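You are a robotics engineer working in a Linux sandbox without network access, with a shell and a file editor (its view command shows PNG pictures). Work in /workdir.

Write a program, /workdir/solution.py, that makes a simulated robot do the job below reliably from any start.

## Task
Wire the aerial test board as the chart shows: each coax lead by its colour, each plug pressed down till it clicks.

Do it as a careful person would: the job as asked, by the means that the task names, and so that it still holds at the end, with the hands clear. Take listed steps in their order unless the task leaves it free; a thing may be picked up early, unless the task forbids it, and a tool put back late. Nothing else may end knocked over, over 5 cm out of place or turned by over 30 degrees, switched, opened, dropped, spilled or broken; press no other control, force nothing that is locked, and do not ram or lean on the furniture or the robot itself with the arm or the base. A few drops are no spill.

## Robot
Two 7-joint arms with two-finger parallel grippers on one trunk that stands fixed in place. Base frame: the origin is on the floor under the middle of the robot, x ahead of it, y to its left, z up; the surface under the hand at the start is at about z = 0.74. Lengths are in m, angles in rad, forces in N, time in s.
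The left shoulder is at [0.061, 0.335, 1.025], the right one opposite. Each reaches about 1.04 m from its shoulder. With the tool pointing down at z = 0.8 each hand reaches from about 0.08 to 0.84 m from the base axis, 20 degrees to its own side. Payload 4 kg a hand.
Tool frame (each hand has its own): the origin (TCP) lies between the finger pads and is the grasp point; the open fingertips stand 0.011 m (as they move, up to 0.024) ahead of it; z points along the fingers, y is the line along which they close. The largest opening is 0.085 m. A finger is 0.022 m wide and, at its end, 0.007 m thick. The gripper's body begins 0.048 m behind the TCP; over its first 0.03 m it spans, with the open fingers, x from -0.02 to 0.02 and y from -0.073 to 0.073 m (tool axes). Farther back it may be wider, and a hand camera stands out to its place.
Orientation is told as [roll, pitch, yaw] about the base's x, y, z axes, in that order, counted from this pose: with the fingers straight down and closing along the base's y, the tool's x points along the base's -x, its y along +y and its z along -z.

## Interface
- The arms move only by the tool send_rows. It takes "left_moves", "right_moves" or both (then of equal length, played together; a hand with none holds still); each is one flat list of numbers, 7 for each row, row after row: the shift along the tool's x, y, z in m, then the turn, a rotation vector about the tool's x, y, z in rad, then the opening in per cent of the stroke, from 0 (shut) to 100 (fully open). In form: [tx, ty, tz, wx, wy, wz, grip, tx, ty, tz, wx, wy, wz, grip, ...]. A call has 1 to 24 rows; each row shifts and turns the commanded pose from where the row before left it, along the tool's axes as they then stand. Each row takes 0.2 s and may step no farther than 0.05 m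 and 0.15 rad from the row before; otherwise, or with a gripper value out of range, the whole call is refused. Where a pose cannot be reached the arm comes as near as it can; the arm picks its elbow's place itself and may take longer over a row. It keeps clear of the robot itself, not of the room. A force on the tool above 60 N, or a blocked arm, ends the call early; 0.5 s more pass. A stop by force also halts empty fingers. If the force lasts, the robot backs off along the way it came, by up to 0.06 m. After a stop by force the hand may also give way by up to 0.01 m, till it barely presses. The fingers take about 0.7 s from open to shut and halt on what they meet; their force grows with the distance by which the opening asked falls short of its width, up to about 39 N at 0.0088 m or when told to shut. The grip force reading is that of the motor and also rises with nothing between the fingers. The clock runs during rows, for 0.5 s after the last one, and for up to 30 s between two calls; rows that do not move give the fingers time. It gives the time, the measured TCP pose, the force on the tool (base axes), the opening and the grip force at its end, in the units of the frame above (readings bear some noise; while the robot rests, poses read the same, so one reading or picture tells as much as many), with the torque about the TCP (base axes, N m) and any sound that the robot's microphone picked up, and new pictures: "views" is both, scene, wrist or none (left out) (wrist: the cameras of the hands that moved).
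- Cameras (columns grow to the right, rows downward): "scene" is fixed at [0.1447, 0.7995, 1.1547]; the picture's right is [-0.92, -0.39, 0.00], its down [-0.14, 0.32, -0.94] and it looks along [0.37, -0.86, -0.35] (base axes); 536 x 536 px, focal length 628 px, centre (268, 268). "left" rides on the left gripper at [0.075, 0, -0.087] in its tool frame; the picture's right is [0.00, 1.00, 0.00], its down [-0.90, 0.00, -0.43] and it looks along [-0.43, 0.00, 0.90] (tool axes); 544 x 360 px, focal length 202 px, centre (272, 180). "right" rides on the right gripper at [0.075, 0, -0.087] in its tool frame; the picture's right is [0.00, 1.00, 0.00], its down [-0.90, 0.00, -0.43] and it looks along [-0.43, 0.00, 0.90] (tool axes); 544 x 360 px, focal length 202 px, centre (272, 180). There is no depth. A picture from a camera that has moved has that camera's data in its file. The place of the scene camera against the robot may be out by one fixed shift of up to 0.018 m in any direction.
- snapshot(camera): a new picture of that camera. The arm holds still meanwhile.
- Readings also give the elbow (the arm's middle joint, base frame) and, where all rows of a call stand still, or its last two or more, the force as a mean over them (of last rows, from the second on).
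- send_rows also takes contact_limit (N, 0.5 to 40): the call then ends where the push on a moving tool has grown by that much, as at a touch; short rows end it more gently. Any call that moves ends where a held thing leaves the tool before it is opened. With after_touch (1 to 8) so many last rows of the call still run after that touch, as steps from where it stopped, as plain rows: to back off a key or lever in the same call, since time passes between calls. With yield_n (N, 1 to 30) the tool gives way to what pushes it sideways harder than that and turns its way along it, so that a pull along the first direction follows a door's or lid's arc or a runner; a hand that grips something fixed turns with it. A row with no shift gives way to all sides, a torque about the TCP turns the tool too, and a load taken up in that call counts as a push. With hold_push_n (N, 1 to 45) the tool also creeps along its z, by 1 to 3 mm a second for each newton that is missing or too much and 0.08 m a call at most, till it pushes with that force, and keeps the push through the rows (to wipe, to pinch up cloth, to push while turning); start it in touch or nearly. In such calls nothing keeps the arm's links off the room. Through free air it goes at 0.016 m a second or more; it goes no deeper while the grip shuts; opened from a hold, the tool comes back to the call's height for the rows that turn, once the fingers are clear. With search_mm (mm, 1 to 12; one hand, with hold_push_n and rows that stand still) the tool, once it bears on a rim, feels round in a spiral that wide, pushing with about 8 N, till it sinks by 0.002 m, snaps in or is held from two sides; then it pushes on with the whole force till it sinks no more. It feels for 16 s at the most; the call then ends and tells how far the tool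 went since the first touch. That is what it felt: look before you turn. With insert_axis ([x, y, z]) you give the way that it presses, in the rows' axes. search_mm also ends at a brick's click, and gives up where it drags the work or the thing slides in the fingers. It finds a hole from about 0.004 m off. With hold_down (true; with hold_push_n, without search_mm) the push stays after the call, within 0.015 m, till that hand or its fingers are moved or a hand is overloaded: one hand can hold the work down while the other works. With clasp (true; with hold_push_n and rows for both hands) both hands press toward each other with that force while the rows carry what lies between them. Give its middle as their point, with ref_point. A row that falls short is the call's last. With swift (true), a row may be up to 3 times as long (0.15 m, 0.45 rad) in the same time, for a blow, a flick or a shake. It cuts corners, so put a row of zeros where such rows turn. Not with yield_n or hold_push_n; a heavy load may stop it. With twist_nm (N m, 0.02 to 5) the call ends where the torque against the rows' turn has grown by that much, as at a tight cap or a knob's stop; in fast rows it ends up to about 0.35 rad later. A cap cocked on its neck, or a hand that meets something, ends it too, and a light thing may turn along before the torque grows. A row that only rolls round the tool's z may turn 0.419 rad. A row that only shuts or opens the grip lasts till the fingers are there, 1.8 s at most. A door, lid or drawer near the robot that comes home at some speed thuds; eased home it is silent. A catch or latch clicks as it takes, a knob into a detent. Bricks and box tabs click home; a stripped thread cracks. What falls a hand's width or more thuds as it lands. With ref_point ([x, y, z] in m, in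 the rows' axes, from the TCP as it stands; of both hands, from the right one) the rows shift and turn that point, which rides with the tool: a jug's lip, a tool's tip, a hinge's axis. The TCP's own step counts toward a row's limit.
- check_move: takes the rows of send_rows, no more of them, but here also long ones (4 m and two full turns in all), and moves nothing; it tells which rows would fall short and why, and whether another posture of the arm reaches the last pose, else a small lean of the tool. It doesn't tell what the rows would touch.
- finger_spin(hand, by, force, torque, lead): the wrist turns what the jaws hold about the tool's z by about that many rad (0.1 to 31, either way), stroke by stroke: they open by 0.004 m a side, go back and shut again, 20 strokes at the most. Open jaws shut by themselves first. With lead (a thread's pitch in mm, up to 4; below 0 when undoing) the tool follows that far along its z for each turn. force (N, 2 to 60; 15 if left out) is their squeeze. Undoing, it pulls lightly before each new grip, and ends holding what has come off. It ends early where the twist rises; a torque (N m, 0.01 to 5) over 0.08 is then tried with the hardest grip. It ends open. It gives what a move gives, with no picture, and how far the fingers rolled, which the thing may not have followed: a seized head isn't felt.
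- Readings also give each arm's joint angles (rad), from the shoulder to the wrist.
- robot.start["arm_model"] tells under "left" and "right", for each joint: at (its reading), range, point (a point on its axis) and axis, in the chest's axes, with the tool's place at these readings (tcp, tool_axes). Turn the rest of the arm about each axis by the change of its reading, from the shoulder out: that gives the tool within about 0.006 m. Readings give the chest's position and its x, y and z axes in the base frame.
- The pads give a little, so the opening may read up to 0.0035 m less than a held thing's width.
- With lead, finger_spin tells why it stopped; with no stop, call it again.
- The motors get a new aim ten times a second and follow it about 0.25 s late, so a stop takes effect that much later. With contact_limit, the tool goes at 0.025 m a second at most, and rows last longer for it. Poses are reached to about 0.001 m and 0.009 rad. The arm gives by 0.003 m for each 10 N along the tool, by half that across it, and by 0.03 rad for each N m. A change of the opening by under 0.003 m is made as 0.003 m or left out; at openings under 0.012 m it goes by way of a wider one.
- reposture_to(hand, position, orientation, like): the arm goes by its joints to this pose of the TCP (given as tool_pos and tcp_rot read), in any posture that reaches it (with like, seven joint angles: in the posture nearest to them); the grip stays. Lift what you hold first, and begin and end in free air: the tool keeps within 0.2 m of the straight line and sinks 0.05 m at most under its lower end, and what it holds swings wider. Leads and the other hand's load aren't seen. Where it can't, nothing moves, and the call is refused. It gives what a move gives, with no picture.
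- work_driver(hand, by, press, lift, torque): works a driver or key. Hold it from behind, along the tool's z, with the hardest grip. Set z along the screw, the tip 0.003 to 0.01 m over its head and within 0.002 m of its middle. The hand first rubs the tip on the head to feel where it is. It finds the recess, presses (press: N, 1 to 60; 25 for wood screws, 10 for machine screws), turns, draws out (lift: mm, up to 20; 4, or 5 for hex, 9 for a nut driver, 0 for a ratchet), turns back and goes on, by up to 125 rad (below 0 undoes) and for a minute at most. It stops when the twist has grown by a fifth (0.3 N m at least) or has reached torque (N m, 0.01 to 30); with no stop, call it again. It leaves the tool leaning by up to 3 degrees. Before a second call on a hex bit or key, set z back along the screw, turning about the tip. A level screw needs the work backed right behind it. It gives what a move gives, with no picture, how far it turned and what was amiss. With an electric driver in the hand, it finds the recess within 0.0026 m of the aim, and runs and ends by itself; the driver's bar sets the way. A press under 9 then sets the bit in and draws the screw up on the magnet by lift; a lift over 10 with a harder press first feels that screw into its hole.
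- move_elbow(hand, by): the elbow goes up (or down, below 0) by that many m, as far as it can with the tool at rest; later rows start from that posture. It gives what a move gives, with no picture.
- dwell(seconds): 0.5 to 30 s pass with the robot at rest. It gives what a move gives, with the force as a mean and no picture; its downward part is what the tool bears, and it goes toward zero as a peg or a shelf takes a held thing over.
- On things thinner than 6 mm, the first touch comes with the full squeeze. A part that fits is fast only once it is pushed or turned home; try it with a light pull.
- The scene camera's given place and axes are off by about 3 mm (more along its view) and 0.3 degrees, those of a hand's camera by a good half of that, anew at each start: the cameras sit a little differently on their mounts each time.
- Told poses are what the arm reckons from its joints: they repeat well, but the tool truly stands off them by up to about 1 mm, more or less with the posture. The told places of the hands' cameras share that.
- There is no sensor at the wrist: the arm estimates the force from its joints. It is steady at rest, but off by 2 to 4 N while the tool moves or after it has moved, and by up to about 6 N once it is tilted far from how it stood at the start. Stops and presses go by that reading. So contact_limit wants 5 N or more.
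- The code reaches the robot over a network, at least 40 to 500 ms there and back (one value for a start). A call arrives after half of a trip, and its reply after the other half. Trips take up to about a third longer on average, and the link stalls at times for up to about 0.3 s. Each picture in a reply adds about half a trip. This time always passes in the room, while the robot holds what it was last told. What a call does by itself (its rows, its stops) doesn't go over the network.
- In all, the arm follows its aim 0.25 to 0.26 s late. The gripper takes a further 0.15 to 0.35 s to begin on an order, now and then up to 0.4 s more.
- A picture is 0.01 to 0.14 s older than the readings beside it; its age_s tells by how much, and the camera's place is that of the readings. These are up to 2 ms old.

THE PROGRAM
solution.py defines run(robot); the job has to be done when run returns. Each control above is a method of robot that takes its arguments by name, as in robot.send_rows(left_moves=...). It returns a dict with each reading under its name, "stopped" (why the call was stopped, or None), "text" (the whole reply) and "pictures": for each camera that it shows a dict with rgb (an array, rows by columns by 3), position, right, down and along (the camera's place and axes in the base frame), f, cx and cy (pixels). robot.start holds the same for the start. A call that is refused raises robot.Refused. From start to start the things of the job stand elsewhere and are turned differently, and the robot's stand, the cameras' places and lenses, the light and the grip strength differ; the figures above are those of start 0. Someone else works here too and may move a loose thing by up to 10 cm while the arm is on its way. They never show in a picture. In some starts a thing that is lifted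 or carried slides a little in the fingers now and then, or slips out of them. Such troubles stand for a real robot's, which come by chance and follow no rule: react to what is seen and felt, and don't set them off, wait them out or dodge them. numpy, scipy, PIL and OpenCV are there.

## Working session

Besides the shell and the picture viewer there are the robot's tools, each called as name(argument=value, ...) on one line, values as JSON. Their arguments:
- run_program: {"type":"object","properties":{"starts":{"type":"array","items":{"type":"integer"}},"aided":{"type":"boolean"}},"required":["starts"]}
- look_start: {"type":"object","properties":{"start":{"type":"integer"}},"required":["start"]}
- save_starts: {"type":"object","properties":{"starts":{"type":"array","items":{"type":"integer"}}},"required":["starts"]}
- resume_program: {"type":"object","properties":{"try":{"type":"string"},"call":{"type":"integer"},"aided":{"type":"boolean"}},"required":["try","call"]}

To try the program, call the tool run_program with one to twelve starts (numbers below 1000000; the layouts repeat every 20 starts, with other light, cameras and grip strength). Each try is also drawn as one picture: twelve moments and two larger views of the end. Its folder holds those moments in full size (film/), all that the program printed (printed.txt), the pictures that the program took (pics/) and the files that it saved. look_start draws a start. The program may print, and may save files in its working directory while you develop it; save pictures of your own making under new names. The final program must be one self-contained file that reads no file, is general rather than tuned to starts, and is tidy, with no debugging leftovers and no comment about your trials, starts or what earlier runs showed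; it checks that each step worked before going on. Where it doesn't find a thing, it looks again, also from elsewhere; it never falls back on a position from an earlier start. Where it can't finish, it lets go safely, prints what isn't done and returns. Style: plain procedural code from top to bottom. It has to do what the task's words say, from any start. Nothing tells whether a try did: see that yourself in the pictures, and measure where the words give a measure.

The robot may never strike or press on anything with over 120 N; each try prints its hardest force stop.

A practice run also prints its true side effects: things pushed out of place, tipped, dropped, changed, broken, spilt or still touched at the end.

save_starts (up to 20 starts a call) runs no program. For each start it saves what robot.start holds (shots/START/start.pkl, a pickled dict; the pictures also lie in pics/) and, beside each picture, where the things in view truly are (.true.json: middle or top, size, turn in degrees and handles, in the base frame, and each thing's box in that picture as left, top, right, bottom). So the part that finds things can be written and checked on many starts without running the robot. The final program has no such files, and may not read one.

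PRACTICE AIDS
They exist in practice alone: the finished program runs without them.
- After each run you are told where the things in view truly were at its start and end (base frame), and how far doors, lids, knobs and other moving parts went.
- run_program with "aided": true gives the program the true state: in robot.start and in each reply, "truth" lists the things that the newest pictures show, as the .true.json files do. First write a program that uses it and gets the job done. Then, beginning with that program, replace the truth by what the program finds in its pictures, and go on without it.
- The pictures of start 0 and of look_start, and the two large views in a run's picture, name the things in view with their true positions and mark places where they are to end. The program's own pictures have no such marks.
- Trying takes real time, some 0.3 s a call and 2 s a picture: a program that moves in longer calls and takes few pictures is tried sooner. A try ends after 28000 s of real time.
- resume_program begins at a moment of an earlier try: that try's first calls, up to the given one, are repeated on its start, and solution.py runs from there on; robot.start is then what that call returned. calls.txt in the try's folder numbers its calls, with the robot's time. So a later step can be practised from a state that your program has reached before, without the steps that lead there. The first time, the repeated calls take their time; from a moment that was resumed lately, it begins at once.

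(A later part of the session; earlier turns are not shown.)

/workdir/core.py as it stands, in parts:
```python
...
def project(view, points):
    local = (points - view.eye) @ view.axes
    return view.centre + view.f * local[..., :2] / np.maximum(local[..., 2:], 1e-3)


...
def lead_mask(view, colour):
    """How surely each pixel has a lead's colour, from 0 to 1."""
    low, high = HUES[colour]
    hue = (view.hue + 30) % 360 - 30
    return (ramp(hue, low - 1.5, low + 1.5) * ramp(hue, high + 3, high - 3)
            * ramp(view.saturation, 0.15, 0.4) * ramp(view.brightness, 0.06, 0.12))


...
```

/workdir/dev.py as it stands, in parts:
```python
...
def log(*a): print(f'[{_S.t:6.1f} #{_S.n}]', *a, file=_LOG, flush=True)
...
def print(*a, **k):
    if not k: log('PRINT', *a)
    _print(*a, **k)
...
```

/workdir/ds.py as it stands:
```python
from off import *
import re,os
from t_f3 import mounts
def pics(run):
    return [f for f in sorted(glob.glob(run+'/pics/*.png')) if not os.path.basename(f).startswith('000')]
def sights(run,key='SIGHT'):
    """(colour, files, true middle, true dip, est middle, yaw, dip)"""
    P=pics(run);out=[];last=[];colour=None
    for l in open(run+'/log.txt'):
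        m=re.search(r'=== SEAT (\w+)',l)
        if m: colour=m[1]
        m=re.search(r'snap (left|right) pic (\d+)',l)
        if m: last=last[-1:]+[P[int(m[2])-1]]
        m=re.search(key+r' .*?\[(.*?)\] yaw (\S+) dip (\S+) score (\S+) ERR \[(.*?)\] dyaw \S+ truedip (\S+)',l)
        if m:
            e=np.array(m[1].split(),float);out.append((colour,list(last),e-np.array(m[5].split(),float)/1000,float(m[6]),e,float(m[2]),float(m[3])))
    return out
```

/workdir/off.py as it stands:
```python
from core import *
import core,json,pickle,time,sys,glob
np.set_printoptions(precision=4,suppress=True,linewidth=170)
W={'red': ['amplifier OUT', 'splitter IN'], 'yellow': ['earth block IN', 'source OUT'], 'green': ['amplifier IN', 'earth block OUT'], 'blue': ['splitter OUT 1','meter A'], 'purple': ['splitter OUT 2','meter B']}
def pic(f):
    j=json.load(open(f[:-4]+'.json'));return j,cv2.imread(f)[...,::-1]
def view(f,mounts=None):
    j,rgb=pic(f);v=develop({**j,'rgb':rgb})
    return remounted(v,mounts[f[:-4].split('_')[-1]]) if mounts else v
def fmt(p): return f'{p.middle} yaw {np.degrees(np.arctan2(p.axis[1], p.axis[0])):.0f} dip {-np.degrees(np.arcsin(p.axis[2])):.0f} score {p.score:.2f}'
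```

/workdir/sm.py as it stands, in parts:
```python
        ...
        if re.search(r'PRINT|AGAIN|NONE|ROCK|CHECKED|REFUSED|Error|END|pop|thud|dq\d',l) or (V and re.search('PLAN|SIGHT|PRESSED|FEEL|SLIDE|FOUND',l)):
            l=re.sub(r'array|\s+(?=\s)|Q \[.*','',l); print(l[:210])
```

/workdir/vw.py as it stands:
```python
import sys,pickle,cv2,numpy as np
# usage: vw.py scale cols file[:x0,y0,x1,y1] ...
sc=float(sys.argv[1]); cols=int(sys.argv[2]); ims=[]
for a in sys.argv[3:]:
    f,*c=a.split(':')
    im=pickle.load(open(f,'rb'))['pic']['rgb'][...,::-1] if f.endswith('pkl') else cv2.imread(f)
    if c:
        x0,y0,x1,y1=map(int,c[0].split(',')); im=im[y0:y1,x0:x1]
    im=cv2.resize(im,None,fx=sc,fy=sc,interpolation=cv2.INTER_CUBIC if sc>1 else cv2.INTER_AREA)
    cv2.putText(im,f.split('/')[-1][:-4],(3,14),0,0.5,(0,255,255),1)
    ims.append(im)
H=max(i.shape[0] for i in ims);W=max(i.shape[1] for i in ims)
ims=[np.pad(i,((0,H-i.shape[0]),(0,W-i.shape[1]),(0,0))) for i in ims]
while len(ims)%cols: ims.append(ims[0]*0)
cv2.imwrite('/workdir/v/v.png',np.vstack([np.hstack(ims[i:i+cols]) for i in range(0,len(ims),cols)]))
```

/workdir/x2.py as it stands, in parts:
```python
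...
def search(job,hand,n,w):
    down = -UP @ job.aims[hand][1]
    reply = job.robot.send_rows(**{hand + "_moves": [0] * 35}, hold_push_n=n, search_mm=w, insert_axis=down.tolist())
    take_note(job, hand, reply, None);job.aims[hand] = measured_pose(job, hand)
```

```bash
cd /workdir && for s in 0 1 2 4 7 8; do echo "#### $s"; grep -vE "^\[.*\]    (repo|send|  ?snap)" runs/015_start$s/log.txt | grep -E "SEAT|PLAN|FOUND|PRINT|AGAIN|OTHER|SIGHT|shift|PRESSED" | sed -E 's/ +/ /g' | head -19 | cut -c1-190; done
```

```text
#### 0
[ 47.4 #21] === SEAT purple real 30
[ 55.6 #25] FOUND purple [ 0.3734 -0.2846 0.7475] yaw -156 dip -0 score 0.88 ERR [1.4 0.4 0.5] dyaw -1 truedip 0
[ 55.6 #25] FOUND purple [ 0.3548 -0.2451 0.7475] yaw -155 dip -0 score 0.88 ERR [ 0.8 -0.1 0.5] dyaw -0 truedip 0
[ 55.6 #25] PLAN right splitter OUT 2 tilt 0 cost 1.5 lean 38 gyaw 25 yaw -45 gap 0.032 land [ 0.5704 -0.4588] plug [ 0.3548 -0.2451 0.7475]
[ 64.2 #30] SIGHT [ 0.3533 -0.2453 0.7475] yaw -155 dip -0 score 0.89 ERR [-0.7 -0.3 0.5] dyaw -0 truedip 0
[ 74.4 #36] OTHER [ 0.371 -0.285 0.748] rel [-0.0118 -0.0429 -0.0593] yaw -155.0 dip 0
[ 92.6 #44] shift purple [ 0.4705 -0.2356 0.8218] [-0.0015 0.8342]
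[ 92.6 #44] OTHER [ 0.509 -0.444 0.753] rel [ 0.1929 -0.1216 -0.0798] yaw -246.0 dip 19
[ 101.3 #47] PRESSED off [-0.1 -0.5 -1.7]
[ 108.9 #51] === SEAT purple real 74
[ 122.2 #58] FOUND purple [ 0.5092 -0.4453 0.7509] yaw -81 dip 15 score 0.88 ERR [ 0.2 -1.3 -2.1] dyaw 165 truedip 19
[ 122.2 #58] PLAN right meter B tilt 0 cost 6.2 lean 45 gyaw 99 yaw 105 gap 0.023 land None plug [ 0.5092 -0.4453 0.7509]
[ 137.1 #65] SIGHT [ 0.5092 -0.4455 0.7529] yaw -82 dip 20 score 0.91 ERR [ 0.2 -1.5 -0.1] dyaw 164 truedip 19
[ 147.0 #71] OTHER [ 0.47 -0.235 0.794] rel [ 0.2062 0.0083 -0.021 ] yaw -223.0 dip 89
[ 154.6 #75] shift purple [ 0.6005 -0.1431 0.8399] [-0.0015 0.4029]
[ 154.6 #75] OTHER [ 0.47 -0.235 0.794] rel [-0.0361 0.15 -0.0599] yaw -223.0 dip 89
[ 182.0 #80] PRESSED off [-0.5 -0.8 -6.7]
[ 190.3 #84] === SEAT blue real 142
[ 198.3 #89] FOUND blue [ 0.4271 -0.4461 0.7475] yaw 178 dip -0 score 0.87 ERR [ 0.1 -0.1 -0.5] dyaw -0 truedip 0
#### 1
[ 42.2 #21] === SEAT purple real 29
[ 50.7 #26] FOUND purple [ 0.4319 -0.32 0.7475] yaw -161 dip -0 score 0.88 ERR [-0.1 0. 0.5] dyaw -1 truedip 0
[ 50.7 #26] FOUND purple [ 0.4146 -0.2797 0.7475] yaw -158 dip -0 score 0.87 ERR [-0.4 0.3 0.5] dyaw -0 truedip 0
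[ 50.7 #26] PLAN right splitter OUT 2 tilt 0 cost 3.4 lean 38 gyaw 19 yaw -45 gap 0.023 land [ 0.4195 -0.4301] plug [ 0.4319 -0.32 0.7475]
[ 58.4 #31] SIGHT [ 0.4308 -0.3205 0.7475] yaw -161 dip -0 score 0.91 ERR [-1.2 -0.5 0.5] dyaw -1 truedip 0
[ 67.9 #37] OTHER [ 0.414 -0.278 0.748] rel [-0.0128 0.0457 -0.0587] yaw -158.0 dip 0
[ 85.5 #46] shift purple [ 0.4198 -0.185 0.8221] [-0.002 0.8537]
[ 85.5 #46] OTHER [ 0.466 -0.275 0.757] rel [ 0.1155 -0.0307 -0.0761] yaw -252.0 dip 34
[ 93.0 #49] PRESSED off [ 0.6 0.3 -1.4]
[ 99.4 #53] === SEAT purple real 74
[ 110.5 #59] FOUND purple [ 0.4659 -0.2751 0.755 ] yaw -117 dip 27 score 0.88 ERR [-1.1 -1.1 -0. ] dyaw 133 truedip 30
[ 117.0 #63] FOUND purple [ 0.466 -0.2746 0.755 ] yaw -117 dip 27 score 0.89 ERR [-1. -0.6 0. ] dyaw 133 truedip 30
[ 117.0 #63] PLAN left meter B tilt 0 cost 6.6 lean 45 gyaw 63 yaw -60 gap 0.023 land None plug [ 0.466 -0.2746 0.755 ]
[ 133.2 #71] SIGHT [ 0.4664 -0.2748 0.755 ] yaw -117 dip 27 score 0.89 ERR [-0.6 -0.8 0. ] dyaw 133 truedip 30
[ 147.7 #79] PRINT purple lead: the plug was not gripped cleanly
[ 147.7 #79] === SEAT purple real 107
[ 161.8 #86] FOUND purple [ 0.4582 -0.2878 0.7509] yaw -110 dip 14 score 0.89 ERR [-0.8 -0.8 -1.1] dyaw 91 truedip 18
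[ 161.8 #86] PLAN right meter B tilt 0 cost 6.8 lean 38 gyaw 70 yaw -60 gap 0.023 land None plug [ 0.4582 -0.2878 0.7509]
[ 177.1 #94] SIGHT [ 0.4578 -0.2879 0.7508] yaw -110 dip 15 score 0.86 ERR [-1.2 -0.9 -1.2] dyaw 91 truedip 18
#### 2
[ 47.9 #21] === SEAT purple real 28
[ 58.8 #26] FOUND purple [ 0.3443 -0.2932 0.7475] yaw 166 dip -0 score 0.89 ERR [ 0.3 -0.2 0.5] dyaw -0 truedip 0
[ 58.8 #26] FOUND purple [ 0.355 -0.2507 0.7475] yaw 166 dip -0 score 0.88 ERR [0. 0.3 0.5] dyaw -0 truedip 0
[ 58.8 #26] PLAN right splitter OUT 2 tilt 0 cost 1.3 lean 38 gyaw -14 yaw -45 gap 0.032 land [ 0.3444 -0.418 ] plug [ 0.3443 -0.2932 0.7475]
[ 67.8 #31] SIGHT [ 0.343 -0.2924 0.7475] yaw 166 dip -0 score 0.90 ERR [-1. 0.6 0.5] dyaw -0 truedip 0
[ 77.8 #37] OTHER [ 0.355 -0.249 0.748] rel [-0.0103 0.0451 -0.059 ] yaw -194.0 dip 0
[ 102.9 #50] shift purple [ 0.42 -0.1852 0.8217] [-0.0015 0.764 ]
[ 102.9 #50] OTHER [ 0.452 -0.225 0.761] rel [ 0.07 -0.0056 -0.0717] yaw -255.0 dip 49
[ 111.4 #53] PRESSED off [-0.2 -0.9 -0.8]
[ 119.0 #57] === SEAT purple real 78
[ 131.6 #63] FOUND purple [ 0.4484 -0.2253 0.758 ] yaw -141 dip 36 score 0.84 ERR [-1.6 -1.3 -1. ] dyaw 94 truedip 40
[ 139.6 #67] FOUND purple [ 0.4493 -0.2247 0.7589] yaw -144 dip 40 score 0.83 ERR [-0.7 -0.7 0.9] dyaw 91 truedip 40
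[ 139.6 #67] PLAN NONE
[ 139.6 #67] AGAIN purple splitter OUT 2
[ 139.6 #67] PLAN right splitter OUT 2 tilt 0 cost 2.6 lean 45 gyaw -90 yaw -90 gap 0.032 land [ 0.6183 -0.329 ] plug [ 0.4201 -0.185 0.794 ]
[ 160.4 #75] OTHER [ 0.448 -0.227 0.76 ] rel [ 0.0606 0.0282 -0.0885] yaw -232.0 dip 48
[ 185.3 #91] shift purple [ 0.4203 -0.1853 0.8226] [0.001 0.8456]
[ 185.3 #91] OTHER [ 0.542 -0.236 0.753] rel [ 0.0691 0.1217 -0.0836] yaw 18.0 dip 23
[ 194.2 #94] PRESSED off [-0. 0.2 -0.2]
#### 4
[ 47.8 #20] === SEAT purple real 27
[ 57.8 #25] FOUND none purple [(array([ 0.445, -0.371, 0.747]), -189.0, 0), (array([ 0.448, -0.413, 0.747]), -191.0, 0)]
[ 64.1 #29] FOUND purple [ 0.4459 -0.3706 0.7475] yaw 171 dip -0 score 0.89 ERR [0.9 0.4 0.5] dyaw -0 truedip 0
[ 64.1 #29] FOUND purple [ 0.4488 -0.413 0.7475] yaw 168 dip -0 score 0.88 ERR [ 0.8 -0. 0.5] dyaw -1 truedip 0
[ 64.1 #29] PLAN right splitter OUT 2 tilt 0 cost 2.2 lean 45 gyaw -12 yaw -75 gap 0.032 land [ 0.3703 -0.53 ] plug [ 0.4488 -0.413 0.7475]
[ 73.2 #34] SIGHT [ 0.4478 -0.413 0.7475] yaw 168 dip -0 score 0.89 ERR [-0.2 -0. 0.5] dyaw -1 truedip 0
[ 83.7 #40] OTHER [ 0.446 -0.37 0.748] rel [-0.0251 0.0418 -0.0576] yaw -188.0 dip 0
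[ 102.7 #48] shift purple [ 0.3703 -0.2853 0.8225] [-0.001 0.5519]
[ 102.7 #48] OTHER [ 0.408 -0.332 0.763] rel [ 0.0732 0.0245 -0.0735] yaw 78.0 dip 63
[ 112.3 #51] PRESSED off [-0.2 0.5 -7.8]
[ 120.3 #55] === SEAT purple real 75
[ 134.1 #61] FOUND purple [ 0.4071 -0.3309 0.7632] yaw 171 dip 60 score 0.83 ERR [-0.9 -0.9 0.2] dyaw 93 truedip 62
[ 142.7 #65] FOUND purple [ 0.4832 -0.2159 0.7547] yaw 40 dip 26 score 0.67 ERR [ 52.2 101.1 -21.3] dyaw -65 truedip 89
[ 142.7 #65] FOUND purple [ 0.4728 -0.2259 0.7666] yaw 43 dip 28 score 0.67 ERR [41.8 91.1 -9.4] dyaw -62 truedip 89
[ 151.2 #69] FOUND purple [ 0.43 -0.3245 0.7669] yaw 90 dip 59 score 0.71 ERR [-1. -7.5 -9.1] dyaw -14 truedip 89
[ 157.4 #73] FOUND purple [ 0.4299 -0.3168 0.7755] yaw 69 dip 85 score 0.80 ERR [-0.1 -0.8 -0.5] dyaw -31 truedip 89
[ 157.4 #73] AGAIN purple splitter OUT 2
[ 157.4 #73] PLAN right splitter OUT 2 tilt 0 cost 2.1 lean 45 gyaw -105 yaw -105 gap 0.032 land [ 0.4928 -0.4972] plug [ 0.3703 -0.285 0.794 ]
[ 180.0 #81] OTHER [ 0.433 -0.317 0.776] rel [ 0.0329 0.0693 -0.0726] yaw -260.0 dip 80
#### 7
[ 49.9 #24] === SEAT purple real 32
[ 56.6 #28] FOUND purple [ 0.4665 -0.3003 0.7475] yaw 147 dip -0 score 0.88 ERR [ 1.5 -0.3 0.5] dyaw -0 truedip 0
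[ 56.6 #28] FOUND purple [ 0.4898 -0.2638 0.7475] yaw 147 dip -0 score 0.88 ERR [0.8 0.2 0.5] dyaw 0 truedip 0
[ 56.6 #28] PLAN right splitter OUT 2 tilt 0 cost 1.0 lean 45 gyaw -33 yaw -30 gap 0.032 land [ 0.4452 -0.4176] plug [ 0.4665 -0.3003 0.7475]
[ 63.6 #33] SIGHT [ 0.4656 -0.2993 0.7475] yaw 147 dip -0 score 0.90 ERR [0.6 0.7 0.5] dyaw -0 truedip 0
[ 72.3 #39] OTHER [ 0.489 -0.263 0.748] rel [-0.0142 0.0425 -0.0583] yaw -213.0 dip 0
[ 88.0 #47] shift purple [ 0.5206 -0.1847 0.8218] [-0.001 0.8036]
[ 88.0 #47] OTHER [ 0.527 -0.279 0.757] rel [ 0.0707 -0.0788 -0.0789] yaw -232.0 dip 34
[ 95.8 #50] PRESSED off [-0.3 -0.5 -0.8]
[ 102.3 #54] === SEAT purple real 72
[ 111.4 #59] FOUND purple [ 0.5272 -0.2787 0.7559] yaw -128 dip 29 score 0.87 ERR [ 0.2 0.3 -1.1] dyaw 103 truedip 31
[ 116.9 #63] FOUND purple [ 0.5273 -0.279 0.7561] yaw -128 dip 30 score 0.89 ERR [ 0.3 0. -0.9] dyaw 103 truedip 31
[ 116.9 #63] PLAN right meter B tilt 0 cost 6.5 lean 45 gyaw 52 yaw -60 gap 0.023 land None plug [ 0.5273 -0.279 0.7561]
[ 123.9 #68] SIGHT [ 0.5268 -0.2789 0.7565] yaw -127 dip 31 score 0.90 ERR [-0.2 0.1 -0.5] dyaw 104 truedip 31
[ 132.6 #74] OTHER [ 0.521 -0.185 0.794] rel [ 0.0692 0.0608 -0.026 ] yaw -214.0 dip 89
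[ 142.8 #79] shift purple [ 0.6502 -0.092 0.8396] [-0.0005 0.8199]
[ 142.8 #79] OTHER [ 0.521 -0.185 0.794] rel [ 0.0338 -0.1586 -0.0597] yaw -214.0 dip 88
[ 168.7 #84] PRESSED off [ 0.2 0.7 -0.7]
[ 175.0 #88] === SEAT blue real 141
#### 8
[ 48.4 #22] === SEAT purple real 29
[ 58.0 #27] FOUND purple [ 0.3414 -0.2857 0.7475] yaw 164 dip -0 score 0.89 ERR [-0.6 -0.7 -0.5] dyaw -0 truedip 2
[ 58.0 #27] FOUND purple [ 0.3547 -0.2413 0.7475] yaw 166 dip -0 score 0.87 ERR [-0.3 -0.3 0.5] dyaw 0 truedip 0
[ 58.0 #27] PLAN right splitter OUT 2 tilt 0 cost 4.8 lean 45 gyaw -16 yaw -45 gap 0.023 land [ 0.5336 -0.3173] plug [ 0.3414 -0.2857 0.7475]
[ 66.8 #32] SIGHT [ 0.3406 -0.2855 0.7475] yaw 164 dip -0 score 0.91 ERR [-1.4 -0.5 -0.5] dyaw -0 truedip 2
[ 76.4 #38] OTHER [ 0.355 -0.239 0.748] rel [-0.0134 0.0491 -0.058 ] yaw -194.0 dip 0
[ 92.3 #45] shift purple [ 0.3697 -0.1352 0.8221] [-0.0015 0.776 ]
[ 92.3 #45] OTHER [ 0.444 -0.175 0.764] rel [ 0.0991 0.0245 -0.0721] yaw -256.0 dip 71
[ 113.1 #50] PRESSED off [-0.1 0.5 -1.8]
[ 120.5 #54] === SEAT purple real 87
[ 130.4 #59] FOUND purple [ 0.4421 -0.1736 0.7612] yaw -101 dip 49 score 0.87 ERR [-0.9 -1.6 0.2] dyaw 126 truedip 52
[ 136.7 #63] FOUND purple [ 0.4452 -0.1736 0.7548] yaw -122 dip 26 score 0.75 ERR [ 1.2 3.4 -8.2] dyaw 120 truedip 61
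[ 136.7 #63] PLAN NONE
[ 136.7 #63] AGAIN purple splitter OUT 2
[ 136.7 #63] PLAN right splitter OUT 2 tilt 0 cost 2.5 lean 45 gyaw -90 yaw -90 gap 0.032 land [ 0.5679 -0.2792] plug [ 0.3697 -0.1352 0.794 ]
[ 156.1 #71] OTHER [ 0.438 -0.189 0.761] rel [ 0.0719 0.069 -0.0869] yaw -214.0 dip 50
[ 169.4 #78] shift purple [ 0.37 -0.1352 0.8217] [-0.0005 0.8421]
[ 169.4 #78] OTHER [ 0.465 -0.179 0.764] rel [ 0.0621 0.095 -0.0717] yaw 80.0 dip 77
[ 177.9 #81] PRESSED off [ 0.4 0.3 -0.1]
```

```bash
cd /workdir && ls runs | tr '\n' ' '; echo; sed -n '/SEAT purple/,/PRESSED/p' runs/015_start1/log.txt | sed -E 's/ +/ /g; s/Q \[.*//' | sed -n '12,36p' | cut -c1-170; echo; sed -n '/SEAT purple/,/PRESSED/p' runs/012_start1/log.txt | sed -E 's/ +/ /g; s/Q \[.*//' | grep -E "PLAN|repo|OTHER" | head -42 | cut -c1-170; grep -A16 "def carry_corners" src_011/d_job.py
```

```text
002_start0 003_start0 004_start0 005_start0 006_start0 007_start0 008_start0 009_start0 010_start0 011_start0 012_start0 012_start1 012_start4 013_start1 014_start1 015_start0 015_start1 015_start2 015_start4 015_start7 015_start8 
[ 56.8 #29] snap right pic 10 []
[ 58.4 #30] send r [0.4552, -0.3544, 0.8469] [ 0. 38. 19.] F [-1.1, 1.2, 3.0] gap 0.0851 
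[ 58.4 #31] snap right pic 11 []
[ 58.4 #31] SIGHT [ 0.4308 -0.3205 0.7475] yaw -161 dip -0 score 0.91 ERR [-1.2 -0.5 0.5] dyaw -1 truedip 0
[ 60.7 #32] send r [0.441, -0.3165, 0.8371] [-0. 38. 19.] F [1.2, 1.4, 2.5] gap 0.0227 
[ 61.9 #33] send r [0.4413, -0.3165, 0.7863] [-0. 38. 19.] F [0.5, 0.5, 1.0] gap 0.0227 
[ 63.3 #34] send r [0.441, -0.3166, 0.7669] [-0. 38. 19.] F [-2.2, 1.0, 1.4] gap 0.0227 
[ 66.0 #35] send r [0.441, -0.3166, 0.7668] [-0. 38. 19.] F [-2.2, 1.0, 1.5] gap 0.0147 
[ 67.9 #36] send r [0.4413, -0.3168, 0.8067] [-0. 38. 19.] F [-1.1, -0.6, 1.6] gap 0.0147 
[ 67.9 #37] snap right pic 12 []
[ 67.9 #37] OTHER [ 0.414 -0.278 0.748] rel [-0.0128 0.0457 -0.0587] yaw -158.0 dip 0
[ 67.9 #37] INHAND off [-1.3 -0.2 -1.7] dip 0 want 0
[ 70.1 #38] repo r [0.4346, -0.3194, 0.9997] [ 0. 14. 19.] F [-0.6, 0.0, 2.1] gap 0.015 
[ 71.9 #39] repo r [0.4151, -0.3354, 1.1106] [-0. 0. 3.] F [1.3, -0.4, 1.2] gap 0.015 
[ 74.6 #40] repo r [0.3696, -0.3802, 1.085] [ 0. -0. -45.] F [0.1, 0.9, 3.2] gap 0.0147 
[ 76.3 #41] repo r [0.3792, -0.3685, 0.9863] [ 0. -5. -45.] F [2.3, -0.5, 2.8] gap 0.0147 
[ 79.3 #42] repo r [0.405, -0.3324, 0.9139] [ -0. -21. -45.] F [-2.2, -0.6, 1.9] gap 0.0147 
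[ 83.2 #43] repo r [0.4072, -0.1967, 0.8687] [ 0. -48. -45.] F [1.8, 1.7, 2.1] gap 0.0147 
[ 84.3 #44] repo r [0.4055, -0.1716, 0.8644] [ 0. -52. -45.] F [0.7, 0.6, 1.0] gap 0.0147 
[ 85.5 #45] send r [0.4062, -0.1715, 0.8331] [ 0. -52. -45.] F [0.2, 0.1, 2.4] gap 0.0147 
[ 85.5 #46] snap right pic 13 []
[ 85.5 #46] shift purple [ 0.4198 -0.185 0.8221] [-0.002 0.8537]
[ 85.5 #46] SLIDE -2.0
[ 85.5 #46] OTHER [ 0.466 -0.275 0.757] rel [ 0.1155 -0.0307 -0.0761] yaw -252.0 dip 34
[ 85.5 #46] INHAND off [-1.2 -0.6 0.1] dip 87 want 90

[ 46.0 #24] repo r [0.3972, -0.2176, 0.8845] [-0. 17. 0.] F [0.0, 1.1, 1.0] gap 0.0851 
[ 48.1 #26] repo r [0.3972, -0.358, 0.8845] [-0. 17. 0.] F [0.3, 0.6, 1.4] gap 0.0851 
[ 51.4 #28] repo r [0.3739, -0.3674, 1.0471] [ 9. 6. -1.] F [2.5, -1.0, 2.5] gap 0.0851 
[ 54.1 #29] repo r [0.2804, -0.3599, 1.1699] [ 0. -0. -0.] F [0.9, -0.3, 0.9] gap 0.0851 
[ 57.6 #30] repo l [0.395, 0.3844, 0.8849] [ 0. 17. 0.] F [-0.9, -0.9, 0.1] gap 0.0851 
[ 59.4 #32] repo l [0.3948, 0.2439, 0.8848] [ 0. 17. 0.] F [-0.1, 0.7, 0.7] gap 0.0851 
[ 62.2 #34] repo l [0.374, 0.3745, 1.0544] [-7. 5. 3.] F [-0.1, -2.0, -1.2] gap 0.0851 
[ 64.6 #35] repo l [0.2803, 0.3998, 1.1697] [ 0. -0. 0.] F [1.7, -0.4, -1.0] gap 0.0851 
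[ 67.5 #36] repo r [0.3244, -0.3101, 1.0644] [14. 22. 1.] F [0.9, 0.3, 1.5] gap 0.0851 
[ 69.8 #37] repo r [0.3954, -0.296, 0.8844] [ 0. 17. 0.] F [-0.4, 1.1, 2.5] gap 0.0851 
[ 71.6 #39] repo r [0.3951, -0.4358, 0.8849] [ 0. 17. 0.] F [-0.4, 0.7, 3.0] gap 0.0851 
[ 71.6 #40] PLAN right splitter OUT 2 cost 4.9 lean 38 gyaw 22 yaw -45 gap 0.023 land [ 0.4194 -0.43 0.74 ] plug [ 0.4145 -0.2797 0.7475]
[ 76.4 #41] repo r [0.4243, -0.2761, 0.8468] [ 0. 38. 22.] F [0.6, -0.7, 1.6] gap 0.0851 
[ 88.2 #51] OTHER [ 0.433 -0.322 0.748] rel [-0.008 -0.0463 -0.0587] yaw -160.0 dip 0
[ 90.5 #52] repo r [0.4172, -0.2788, 0.9996] [ 0. 14. 21.] F [-0.3, -1.6, 2.4] gap 0.0147 
[ 90.5 #53] OTHER [ 0.492 -0.343 0.762] rel [ 0.0465 -0.0869 -0.2376] yaw -49.0 dip 56
[ 92.4 #54] repo r [0.4075, -0.2925, 1.11] [ 0. 0. 13.] F [1.3, 1.8, 2.1] gap 0.0147 
[ 92.4 #55] OTHER [ 0.529 -0.244 0.845] rel [ 0.1293 0.0197 -0.265 ] yaw -12.0 dip 86
[ 95.1 #56] repo r [0.3704, -0.3806, 1.0847] [ 0. 0. -45.] F [1.9, 0.1, 0.9] gap 0.0147 
[ 95.1 #57] OTHER [ 0.417 -0.489 0.819] rel [ 0.1095 -0.0441 -0.2657] yaw -82.0 dip 79
[ 97.1 #58] repo r [0.3789, -0.3683, 0.9856] [ 0. -5. -45.] F [1.4, 0.8, 3.2] gap 0.0147 
[ 97.1 #59] OTHER [ 0.416 -0.486 0.763] rel [ 0.1094 -0.057 -0.2226] yaw -100.0 dip 64
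[ 100.2 #60] repo r [0.4046, -0.3316, 0.9141] [ -0. -21. -45.] F [0.5, 0.4, 1.5] gap 0.0147 
[ 100.2 #61] OTHER [ 0.422 -0.48 0.759] rel [ 0.1169 -0.093 -0.1551] yaw -117.0 dip 43
[ 104.2 #62] repo r [0.4068, -0.1963, 0.8692] [ -0. -48. -45.] F [1.3, 1.1, 2.1] gap 0.0147 
[ 104.2 #63] OTHER [ 0.417 -0.361 0.76 ] rel [ 0.1241 -0.1088 -0.1092] yaw -126.0 dip 45
[ 105.5 #64] repo r [0.4055, -0.1712, 0.8647] [ 0. -52. -45.] F [-0.4, 1.2, 1.5] gap 0.0147 
[ 105.5 #65] OTHER [ 0.415 -0.356 0.759] rel [ 0.1381 -0.1232 -0.1057] yaw -125.0 dip 42
[ 105.5 #66] OTHER [ 0.415 -0.356 0.759] rel [ 0.1381 -0.1232 -0.1057] yaw -125.0 dip 42
[ 130.0 #76] repo r [0.2721, -0.3157, 0.9154] [ 69. -49. 174.] F [-1.4, 0.2, 2.3] gap 0.0851 
[ 133.0 #77] repo r [0.2288, -0.3112, 0.8922] [ 63. 17. 100.] F [-1.2, 0.7, 2.1] gap 0.0851 
[ 136.1 #78] repo r [0.3954, -0.3602, 0.8849] [ 0. 17. 0.] F [0.8, 1.4, 1.6] gap 0.0851 
[ 138.0 #80] repo r [0.3953, -0.5009, 0.8841] [-0. 17. -0.] F [1.6, 1.9, 3.6] gap 0.0851 
[ 140.9 #82] repo r [0.4079, -0.2597, 0.885] [ 0. 17. 0.] F [0.1, 0.1, 1.1] gap 0.0851 
[ 142.7 #84] repo r [0.4082, -0.4001, 0.8847] [ 0. 17. 0.] F [-0.6, 0.5, 2.3] gap 0.0851 
[ 145.2 #86] repo r [0.392, -0.2086, 0.8845] [ 0. 17. 0.] F [-0.6, 0.2, 1.1] gap 0.0851 
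[ 147.1 #88] repo r [0.3922, -0.3482, 0.8848] [ 0. 17. -0.] F [-2.2, 0.4, 2.2] gap 0.0851 
[ 147.1 #89] PLAN right splitter OUT 2 cost 2.0 lean 45 gyaw -105 yaw -105 gap 0.032 land [ 0.4194 -0.43 0.74 ] plug [ 0.4194 -0.185 0.794 ]
[ 152.7 #90] repo r [0.2989, -0.2799, 0.9194] [ 72. -1. 130.] F [-1.9, 0.1, 2.4] gap 0.0851 
[ 155.3 #91] repo r [0.3715, -0.2222, 0.8776] [ 55. -44. 177.] F [-2.7, -1.4, 2.8] gap 0.0851 
[ 157.9 #92] repo r [0.4387, -0.1127, 0.8644] [ 0. -45. -105.] F [-0.2, 0.8, 1.1] gap 0.0851 
[ 165.9 #98] OTHER [ 0.431 -0.318 0.762] rel [ 0.1432 0.0459 -0.0863] yaw -133.0 dip 55
def carry_corners(job, plan):
    """The way of a held plug from just over where it lay to just before its socket."""
    lean, grasp = plan.lean, grasp_stance(plan.plug, plan.lean)
    yaw = grasp[4] + wrap(plan.yaw - grasp[4])
    lifted, arrived = shifted(grasp, 0.04 * UP), over_socket(job, plan.socket, lean, yaw, 0.035, 0.05)
    if plan.landing is not None:
        raised = np.r_[plan.plug.middle[:2], TABLE + HANG_HEIGHT + 0.07, 0, grasp[4]]
        hanging = np.r_[plan.landing - HANG_AHEAD * heading(yaw) + HANG_HEIGHT * UP, 0, yaw]
        return [lifted, raised, shifted(hanging, 0.07 * UP), shifted(hanging, -0.01 * UP),
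                over_socket(job, plan.socket, lean, yaw, 0.075, 0.05), arrived]
    anchor = socket_top(job, plan.anchor)
    start, end = (unit((stance[:3] - anchor) * [1, 1, 0]) for stance in (lifted, arrived))
    past = anchor + (0.13 if start @ end > 0 else 0.09) * unit(start + end)
    return [lifted, np.r_[past[:2], TABLE + 0.14, 0, (grasp[4] + yaw) / 2], arrived]


def choose_plan(job, colour, plugs, clutter, chance):
```

```bash
cd /workdir && python3 - <<'E'
from ds import *
import re
fs=[]
for s,k in ((1,14),(2,14),(4,16),(7,14),(8,14),(0,14)):
    P=pics(f'runs/015_start{s}')
    L=open(f'runs/015_start{s}/log.txt').read()
    i=L.index('PRESSED'); m=re.search(r'snap (left|right) pic (\d+)',L[i:])
    fs.append(P[int(m[2])])
print(fs)
import os
os.system('python3 vw.py 1 3 '+' '.join(fs))
E
```

```text
['runs/015_start1/pics/076_right.png', 'runs/015_start2/pics/082_right.png', 'runs/015_start4/pics/080_right.png', 'runs/015_start7/pics/076_right.png', 'runs/015_start8/pics/077_right.png', 'runs/015_start0/pics/076_right.png']
```

View /workdir/v/v.png

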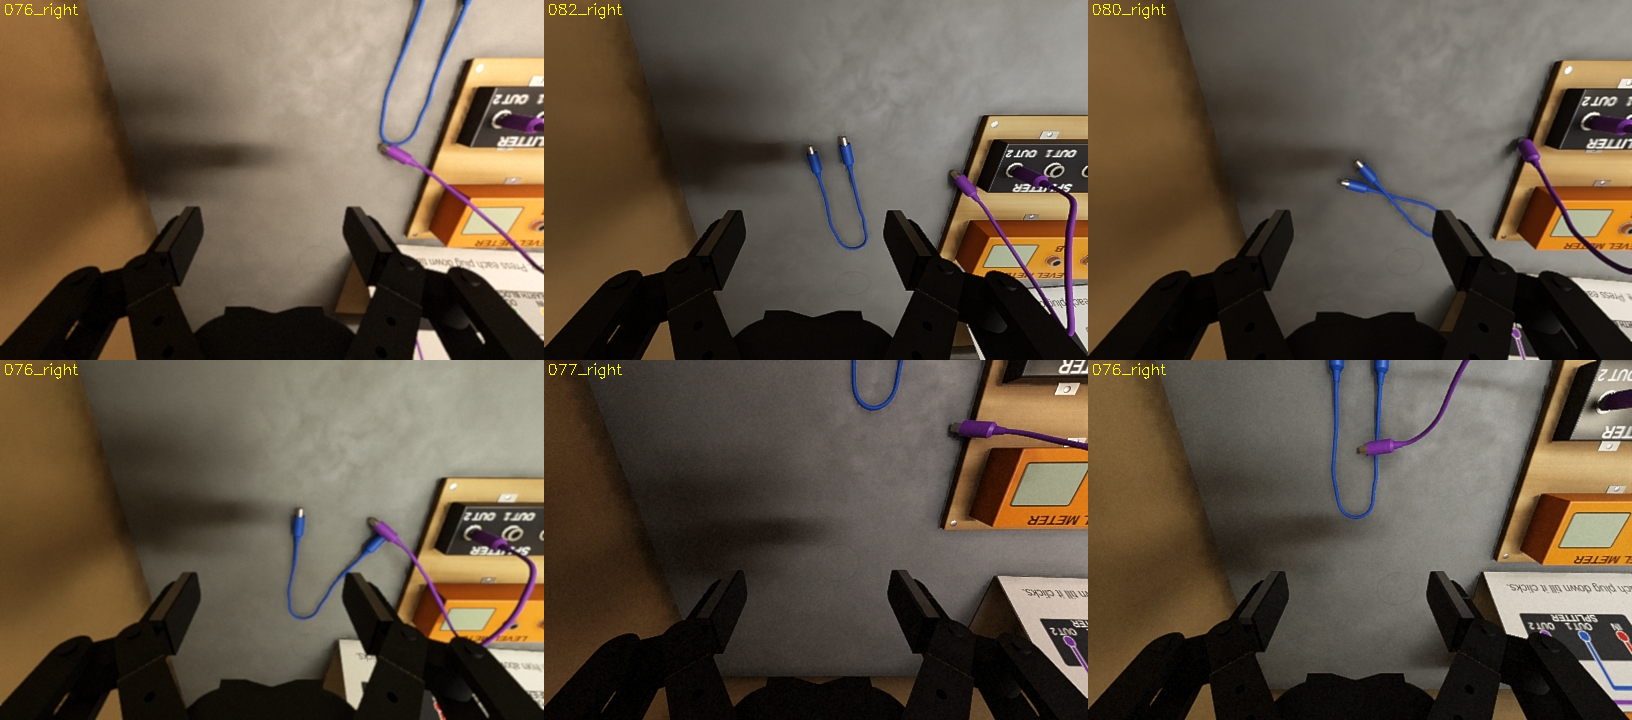

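```bash
cd /workdir && cat > ctx.py <<'E'
import sys,re
# ctx.py run pattern nth before after
f=f'runs/{sys.argv[1]}/log.txt'; L=open(f).read().split('\n')
idx=[i for i,l in enumerate(L) if re.search(sys.argv[2],l)]
i=idx[int(sys.argv[3])]
for l in L[max(0,i-int(sys.argv[4])):i+1+int(sys.argv[5])]:
    l=re.sub(r'array|\s+(?=\s)|Q \[.*','',l); l=re.sub(r'^\[ ?[\d.]+ (#\d+)\]',r'\1',l)
    if 'snap' in l and 'heard' not in l and '-p' not in sys.argv: continue
    print(l[:200])
E
for s in 0 1 2 4 7 8; do echo "## $s"; grep PRINT runs/015_start$s/log.txt | sed -E 's/^\[ *[0-9.]+ (#[0-9]+)\] PRINT/\1/; s/ lead: (the )?/:/' | head -9 | cut -c1-60 | tr '\n' '|'; echo; done; python3 ctx.py 015_start1 "not gripped cleanly" 0 9 0
```

```text
## 0
#365 yellow:plug was not gripped cleanly|#675 green:plug was not gripped cleanly|#692 green:plug was not gripped cleanly|#709 green:plug was not gripped cleanly|#725 green:plug was not gripped cleanly|#742 green:plug was not gripped cleanly|#760 green:plug was not gripped cleanly|#776 green:plug was not gripped cleanly|#807 purple:plug does not sit rightly in the fingers|
## 1
#79 purple:plug was not gripped cleanly|#394 yellow:no loose plug was found|#447 yellow:no loose plug was found|#502 yellow:no loose plug was found|
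## 2
#155 purple:plug does not sit rightly in the fingers|#182 purple:plug does not sit rightly in the fingers|#209 purple:plug does not sit rightly in the fingers|#243 purple:plug does not sit rightly in the fingers|#327 blue:plug does not sit rightly in the fingers|#354 blue:plug does not sit rightly in the fingers|#382 blue:plug does not sit rightly in the fingers|#469 yellow:plug does not sit rightly in the fingers|#501 yellow:plug does not sit rightly in the fingers|
## 4
#126 purple:plug does not sit rightly in the fingers|#157 purple:plug does not sit rightly in the fingers|#187 purple:plug does not sit rightly in the fingers|#217 purple:plug does not sit rightly in the fingers|#247 purple:plug does not sit rightly in the fingers|#278 blue:right arm cannot follow the way|#308 blue:right arm cannot follow the way|#313 blue:no hand can take a plug|#317 blue:no hand can take a plug|
## 7
#175 blue:plug slipped out of the fingers|#305 yellow:no loose plug was found|#343 yellow:plug does not sit rightly in the fingers|#402 yellow:right arm cannot follow the way|#439 yellow:left arm cannot follow the way|#470 yellow:no loose plug was found|
## 8
#100 purple:plug no longer lies where it was seen|#113 purple:plug no longer lies where it was seen|#141 purple:plug does not sit rightly in the fingers|#193 purple:plug did not click|#298 blue:plug does not sit rightly in the fingers|#370 blue:plug does not sit rightly in the fingers|#413 blue:plug does not sit rightly in the fingers|#462 blue:plug was not gripped cleanly|#530 yellow:plug does not sit rightly in the fingers|
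#71 SIGHT [ 0.4664 -0.2748 0.755 ] yaw -117 dip 27 score 0.89 ERR [-0.6 -0.8 0. ] dyaw 133 truedip 30
#72 send l [0.4606, -0.2858, 0.8459] [ 0. 18. 63.] F [0.1, -0.9, 0.3] gap 0.0227 
#73 send l [0.466, -0.2749, 0.7974] [ 0. 18. 63.] F [0.1, -1.3, 0.4] gap 0.0227 
#74 send l [0.4684, -0.2706, 0.7779] [ 0. 18. 63.] F [-0.5, -1.4, 1.1] gap 0.0227 
#75 send l [0.4684, -0.2706, 0.7781] [ 0. 18. 63.] F [-0.6, -1.7, 0.7] gap 0.0 
#76 send l [0.4684, -0.2705, 0.7782] [ 0. 18. 63.] F [-0.7, -1.9, 0.4] gap 0.0227 
#77 send l [0.4745, -0.2581, 0.8209] [ 0. 18. 63.] F [-1.6, -1.8, -1.0] gap 0.0227 
#78 send l [0.4808, -0.2472, 0.9193] [ 0. 18. 63.] F [0.1, -1.7, -1.0] gap 0.0227 
#79 send l [0.4797, -0.247, 0.9194] [ 0. 18. 63.] F [0.6, -2.3, 0.2] gap 0.0851 
#79 PRINT purple lead: the plug was not gripped cleanly
```

```bash
cd /workdir && python3 ctx.py 015_start2 "sit rightly" 0 32 0 -p | grep -v "#1[45][0-9] send.*0.03[12]" | cut -c1-150 | head -28; echo; python3 ctx.py 015_start4 "sit rightly" 0 36 0 -p | grep -E "PLAN|SIGHT|INHAND|shift|snap"; python3 ctx.py 015_start8 "sit rightly" 0 36 0 -p | grep -E "PLAN|SIGHT|INHAND|shift|snap"
```

```text
#130 repo r [0.423, -0.4307, 0.9125] [ 0. 0. -0.] F [0.8, -1.1, -0.4] gap 0.0853 
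#131 snap right pic 25 []
#131 FOUND purple [ 0.4465 -0.3757 0.7539] yaw -114 dip 24 score 0.71 ERR [ 0.5 0.3 -1.1] dyaw 165 truedip 29
#131 PLAN right meter B tilt 0 cost 7.4 lean 38 gyaw 66 yaw 120 gap 0.023 land None plug [ 0.4465 -0.3757 0.7539]
#132 repo r [0.5526, -0.0034, 1.2009] [-65. -22. 112.] F [0.8, -3.5, 3.0] gap 0.0853 
#133 repo r [0.4408, -0.389, 0.8543] [ 0. 14. 65.] F [1.0, -0.7, 0.3] gap 0.0853 
#134 send r [0.4041, -0.3728, 0.8537] [-0. 14. 65.] F [-0.4, -0.8, 0.9] gap 0.0853 
#135 snap right pic 26 []
#136 send r [0.4766, -0.4056, 0.8538] [ 0. 14. 65.] F [0.7, -0.9, -0.8] gap 0.0853 
#137 snap right pic 27 []
#137 SIGHT [ 0.4551 -0.375 0.7516] yaw -108 dip 17 score 0.91 ERR [ 1.1 -0. -0.4] dyaw 162 truedip 21
#138 send r [0.4532, -0.3808, 0.8423] [-0. 21. 72.] F [-0.9, -0.7, -0.3] gap 0.0227 
#139 send r [0.4558, -0.3733, 0.7927] [ 0. 21. 72.] F [1.0, -0.9, 0.6] gap 0.0227 
#140 send r [0.4572, -0.3696, 0.7738] [-0. 21. 72.] F [0.0, 0.1, -0.4] gap 0.0227 
#141 send r [0.4574, -0.37, 0.7737] [-0. 21. 72.] F [-0.1, -0.5, 0.5] gap 0.0149 
#142 send r [0.4565, -0.3704, 0.8133] [ 0. 21. 72.] F [0.2, -0.5, -0.4] gap 0.0149 
#143 snap right pic 28 []
#143 INHAND off [-0.8 0.3 -0.6] dip 21 want 17
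#143 OTHER [ 0.42 -0.185 0.794] rel [ 0.1654 0.0914 -0.0193] yaw -224.0 dip 90
#144 repo r [0.5102, -0.2073, 0.8888] [-0. -8. 99.] F [-0.1, -1.7, 0.2] gap 0.0149 
#145 repo r [0.5593, -0.1097, 0.8826] [ 0. -52. 120.] F [1.1, -1.9, 0.0] gap 0.0149 
#146 send r [0.5596, -0.1097, 0.8503] [ 0. -52. 120.] F [1.5, -1.9, 0.3] gap 0.0149 
#147 snap right pic 29 []
#147 shift purple [ 0.55 -0.093 0.8393] [-0.012 0.2504]
#148 repo r [0.5425, -0.142, 0.8844] [ -0. -37. 113.] F [1.6, -1.9, 0.4] gap 0.0149 
#149 repo r [0.509, -0.2073, 0.8882] [-0. -7. 99.] F [1.2, -0.7, -0.2] gap 0.0149 
#150 repo r [0.4571, -0.3712, 0.8125] [ 0. 21. 72.] F [2.2, -0.2, -0.4] gap 0.0149 
#151 send r [0.4561, -0.371, 0.7747] [ 0. 21. 72.] F [0.2, -0.5, 0.7] gap 0.0149 

#99 snap right pic 26 []
#101 snap right pic 27 []
#101 PLAN right meter B tilt 0 cost 5.8 lean 45 gyaw 139 yaw 135 gap 0.023 land None plug [ 0.5004 -0.4783 0.7561]
#105 snap right pic 28 []
#107 snap right pic 29 []
#107 SIGHT [ 0.5012 -0.4788 0.757 ] yaw -42 dip 33 score 0.90 ERR [ 1.2 -0.8 0. ] dyaw 0 truedip 34
#113 snap right pic 30 []
#113 INHAND off [-0.2 0.6 1.2] dip 32 want 33
#117 snap right pic 31 []
#117 shift purple [ 0.5001 -0.1927 0.8401] [-0.0015 0.3237]
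#115 snap right pic 28 []
#117 snap right pic 29 []
#117 PLAN right meter B tilt 0 cost 3.3 lean 38 gyaw 110 yaw 120 gap 0.032 land None plug [ 0.4626 -0.1757 0.7642]
#121 snap right pic 30 []
#123 snap right pic 31 []
#123 SIGHT [ 0.4638 -0.1765 0.7643] yaw -73 dip 73 score 0.82 ERR [ 0.8 -1.5 0.3] dyaw 161 truedip 71
#129 snap right pic 32 []
#129 INHAND off [-1.3 -0.8 1.4] dip 71 want 73
#133 snap right pic 33 []
#133 shift purple [ 0.4994 -0.0433 0.8396] [-0.0015 0.1609]
```

```bash
cd /workdir && python3 - <<'E'
from ds import *
import os
fs=[]
for s,k in ((2,28),(2,29),(4,31),(8,32),(8,33),(1,13)):
    P=pics(f'runs/015_start{s}')
    fs.append(P[k-1]+':152,100,392,330')
os.system('python3 vw.py 1.5 3 '+' '.join(fs))
E
```

```text
(no output)
```

View /workdir/v/v.png

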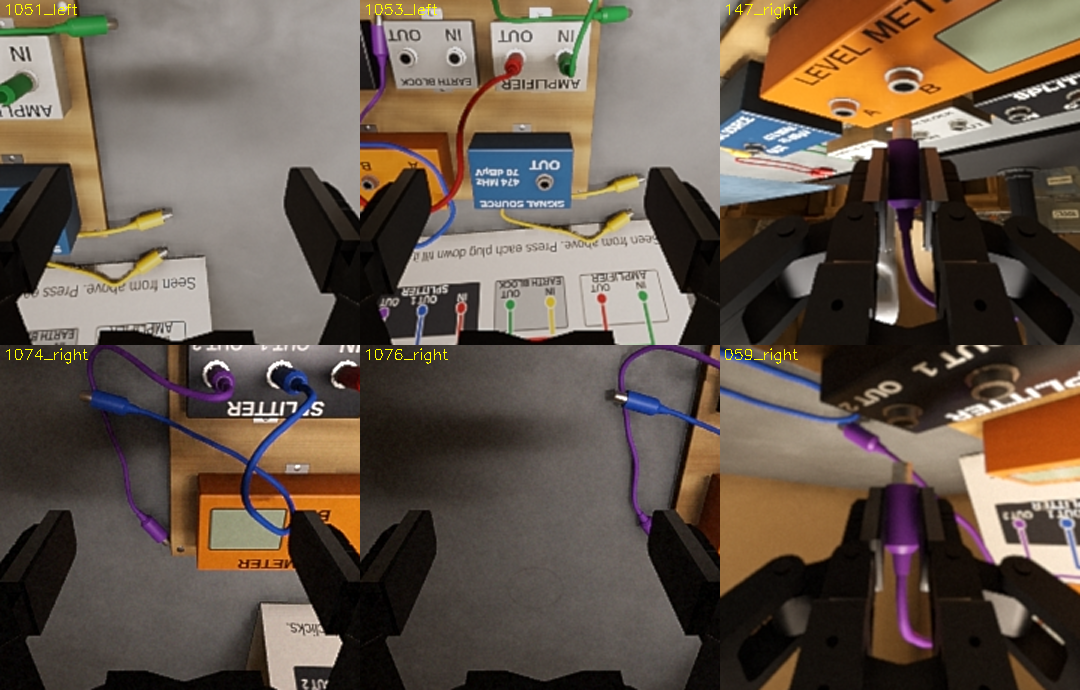

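```bash
cd /workdir && sed -i "s|sorted(glob.glob(run+'/pics/\*.png'))|sorted(glob.glob(run+'/pics/*.png'),key=lambda f:int(os.path.basename(f).split('_')[0]))|" ds.py && python3 - <<'E'
from ds import *
import os
rows=[]
for s in (0,1,2,4,7,8):
    P=pics(f'runs/015_start{s}')
    last=None
    for l in open(f'runs/015_start{s}/log.txt'):
        m=re.search(r'snap (left|right) pic (\d+)',l)
        if m: last=int(m[2]); n=0
        m=re.search(r'\] shift (\w+) \[(.*?)\] \[(.*?)\]',l)
        if m and float(m[2].split()[2])>0.813:
            sh,sc=map(float,m[3].split())
            rows.append((sc,sh,m[1],P[last-1],s))
rows.sort()
print(len(rows),[round(r[0],2) for r in rows][::3])
sel=rows[:40:4]+rows[40:70:5]
ims=[]
for sc,sh,c,f,s in sel:
    v=view(f);m=lead_mask(v,c);im=cv2.imread(f)
    a=np.clip((im[150:290,237:307]/255.)**0.6*255,0,255).astype(np.uint8);b=np.repeat((m[150:290,237:307]*255).astype(np.uint8)[...,None],3,2)
    t=cv2.resize(np.vstack([a,b]),None,fx=1.4,fy=1.4);cv2.putText(t,f'{s} {sc:.2f} {sh*1000:.0f}',(0,12),0,0.4,(0,255,255),1);ims.append(t)
cv2.imwrite('v/v.png',np.hstack(ims))
E
```

```text
178 [0.0, 0.1, 0.12, 0.13, 0.15, 0.18, 0.2, 0.21, 0.22, 0.23, 0.24, 0.25, 0.27, 0.28, 0.32, 0.33, 0.35, 0.35, 0.37, 0.38, 0.4, 0.43, 0.43, 0.44, 0.46, 0.48, 0.53, 0.55, 0.58, 0.62, 0.62, 0.65, 0.66, 0.68, 0.7, 0.71, 0.72, 0.73, 0.74, 0.75, 0.78, 0.79, 0.8, 0.81, 0.81, 0.82, 0.82, 0.83, 0.83, 0.83, 0.84, 0.84, 0.84, 0.84, 0.84, 0.85, 0.85, 0.85, 0.87, 0.88]
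```

View /workdir/v/v.png

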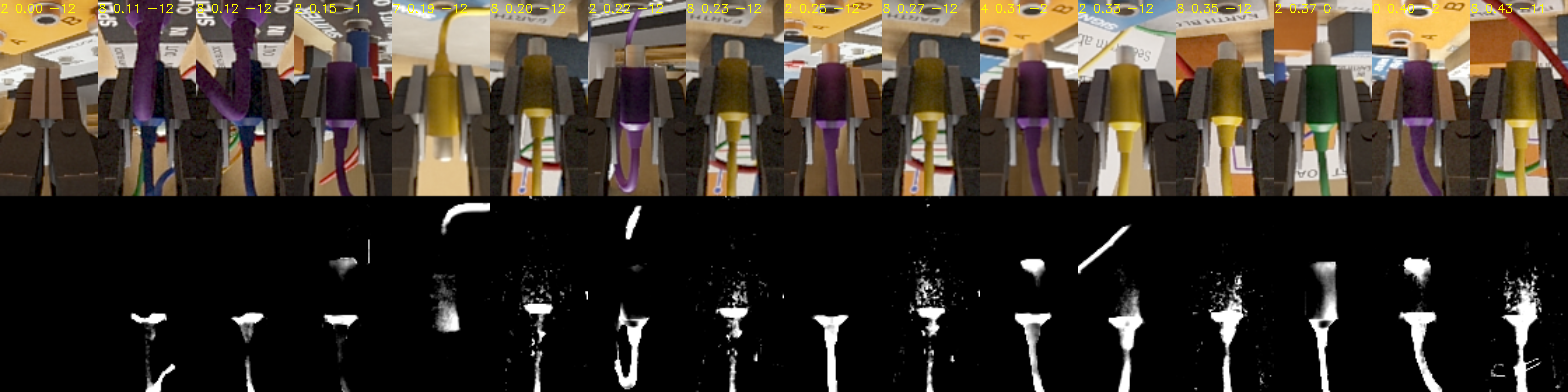

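```bash
cd /workdir && python3 - <<'E'
from ds import *
import os
ims=[]
for s,nth in ((1,0),(1,1),(7,0),(7,1)):
    P=pics(f'runs/015_start{s}');L=open(f'runs/015_start{s}/log.txt').read().split('\n')
    idx=[i for i,l in enumerate(L) if 'FOUND none yellow' in l and 'array' in l]
    i=idx[nth];print(L[i][:200])
    k=int(re.search(r'pic (\d+)',L[i-1])[1]);f=P[k-1]
    v=view(f);im=cv2.imread(f)
    T=[np.array(x.split(','),float) for x in re.findall(r'array\(\[(.*?)\]\)',L[i])]
    c=project(v,T[0]).astype(int);x0,y0=np.clip(c-[90,70],0,[364,220])
    for t in T:
        p=project(v,t).astype(int)
        if 0<=p[0]<544 and 0<=p[1]<360: print(p,v.hue[p[1],p[0]],v.saturation[p[1],p[0]],v.brightness[p[1],p[0]])
    m=np.repeat((lead_mask(v,'yellow')*255).astype(np.uint8)[...,None],3,2)
    ims.append(cv2.resize(np.vstack([im[y0:y0+140,x0:x0+180],m[y0:y0+140,x0:x0+180]]),None,fx=2,fy=2))
cv2.imwrite('v/v.png',np.hstack(ims))
E
```

```text
[ 670.2 #349] FOUND none yellow [(array([0.354, 0.335, 0.747]), -179.0, 0), (array([0.355, 0.292, 0.747]), -179.0, 0)]
[ 680.3 #354] FOUND none yellow [(array([0.354, 0.335, 0.747]), -179.0, 0), (array([0.355, 0.292, 0.747]), -179.0, 0)]
[ 516.4 #263] FOUND none yellow [(array([0.61 , 0.313, 0.747]), -188.0, 0), (array([0.604, 0.27 , 0.747]), -188.0, 0)]
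[470 236] 57.144115 0.5820436 0.9281007
[445 233] 59.545067 0.5192811 0.92814434
[ 520.7 #267] FOUND none yellow [(array([0.61 , 0.313, 0.747]), -188.0, 0), (array([0.604, 0.27 , 0.747]), -188.0, 0)]
[392 235] 58.662666 0.5641165 0.92846674
[366 232] 38.02215 0.25610676 0.3027683
```

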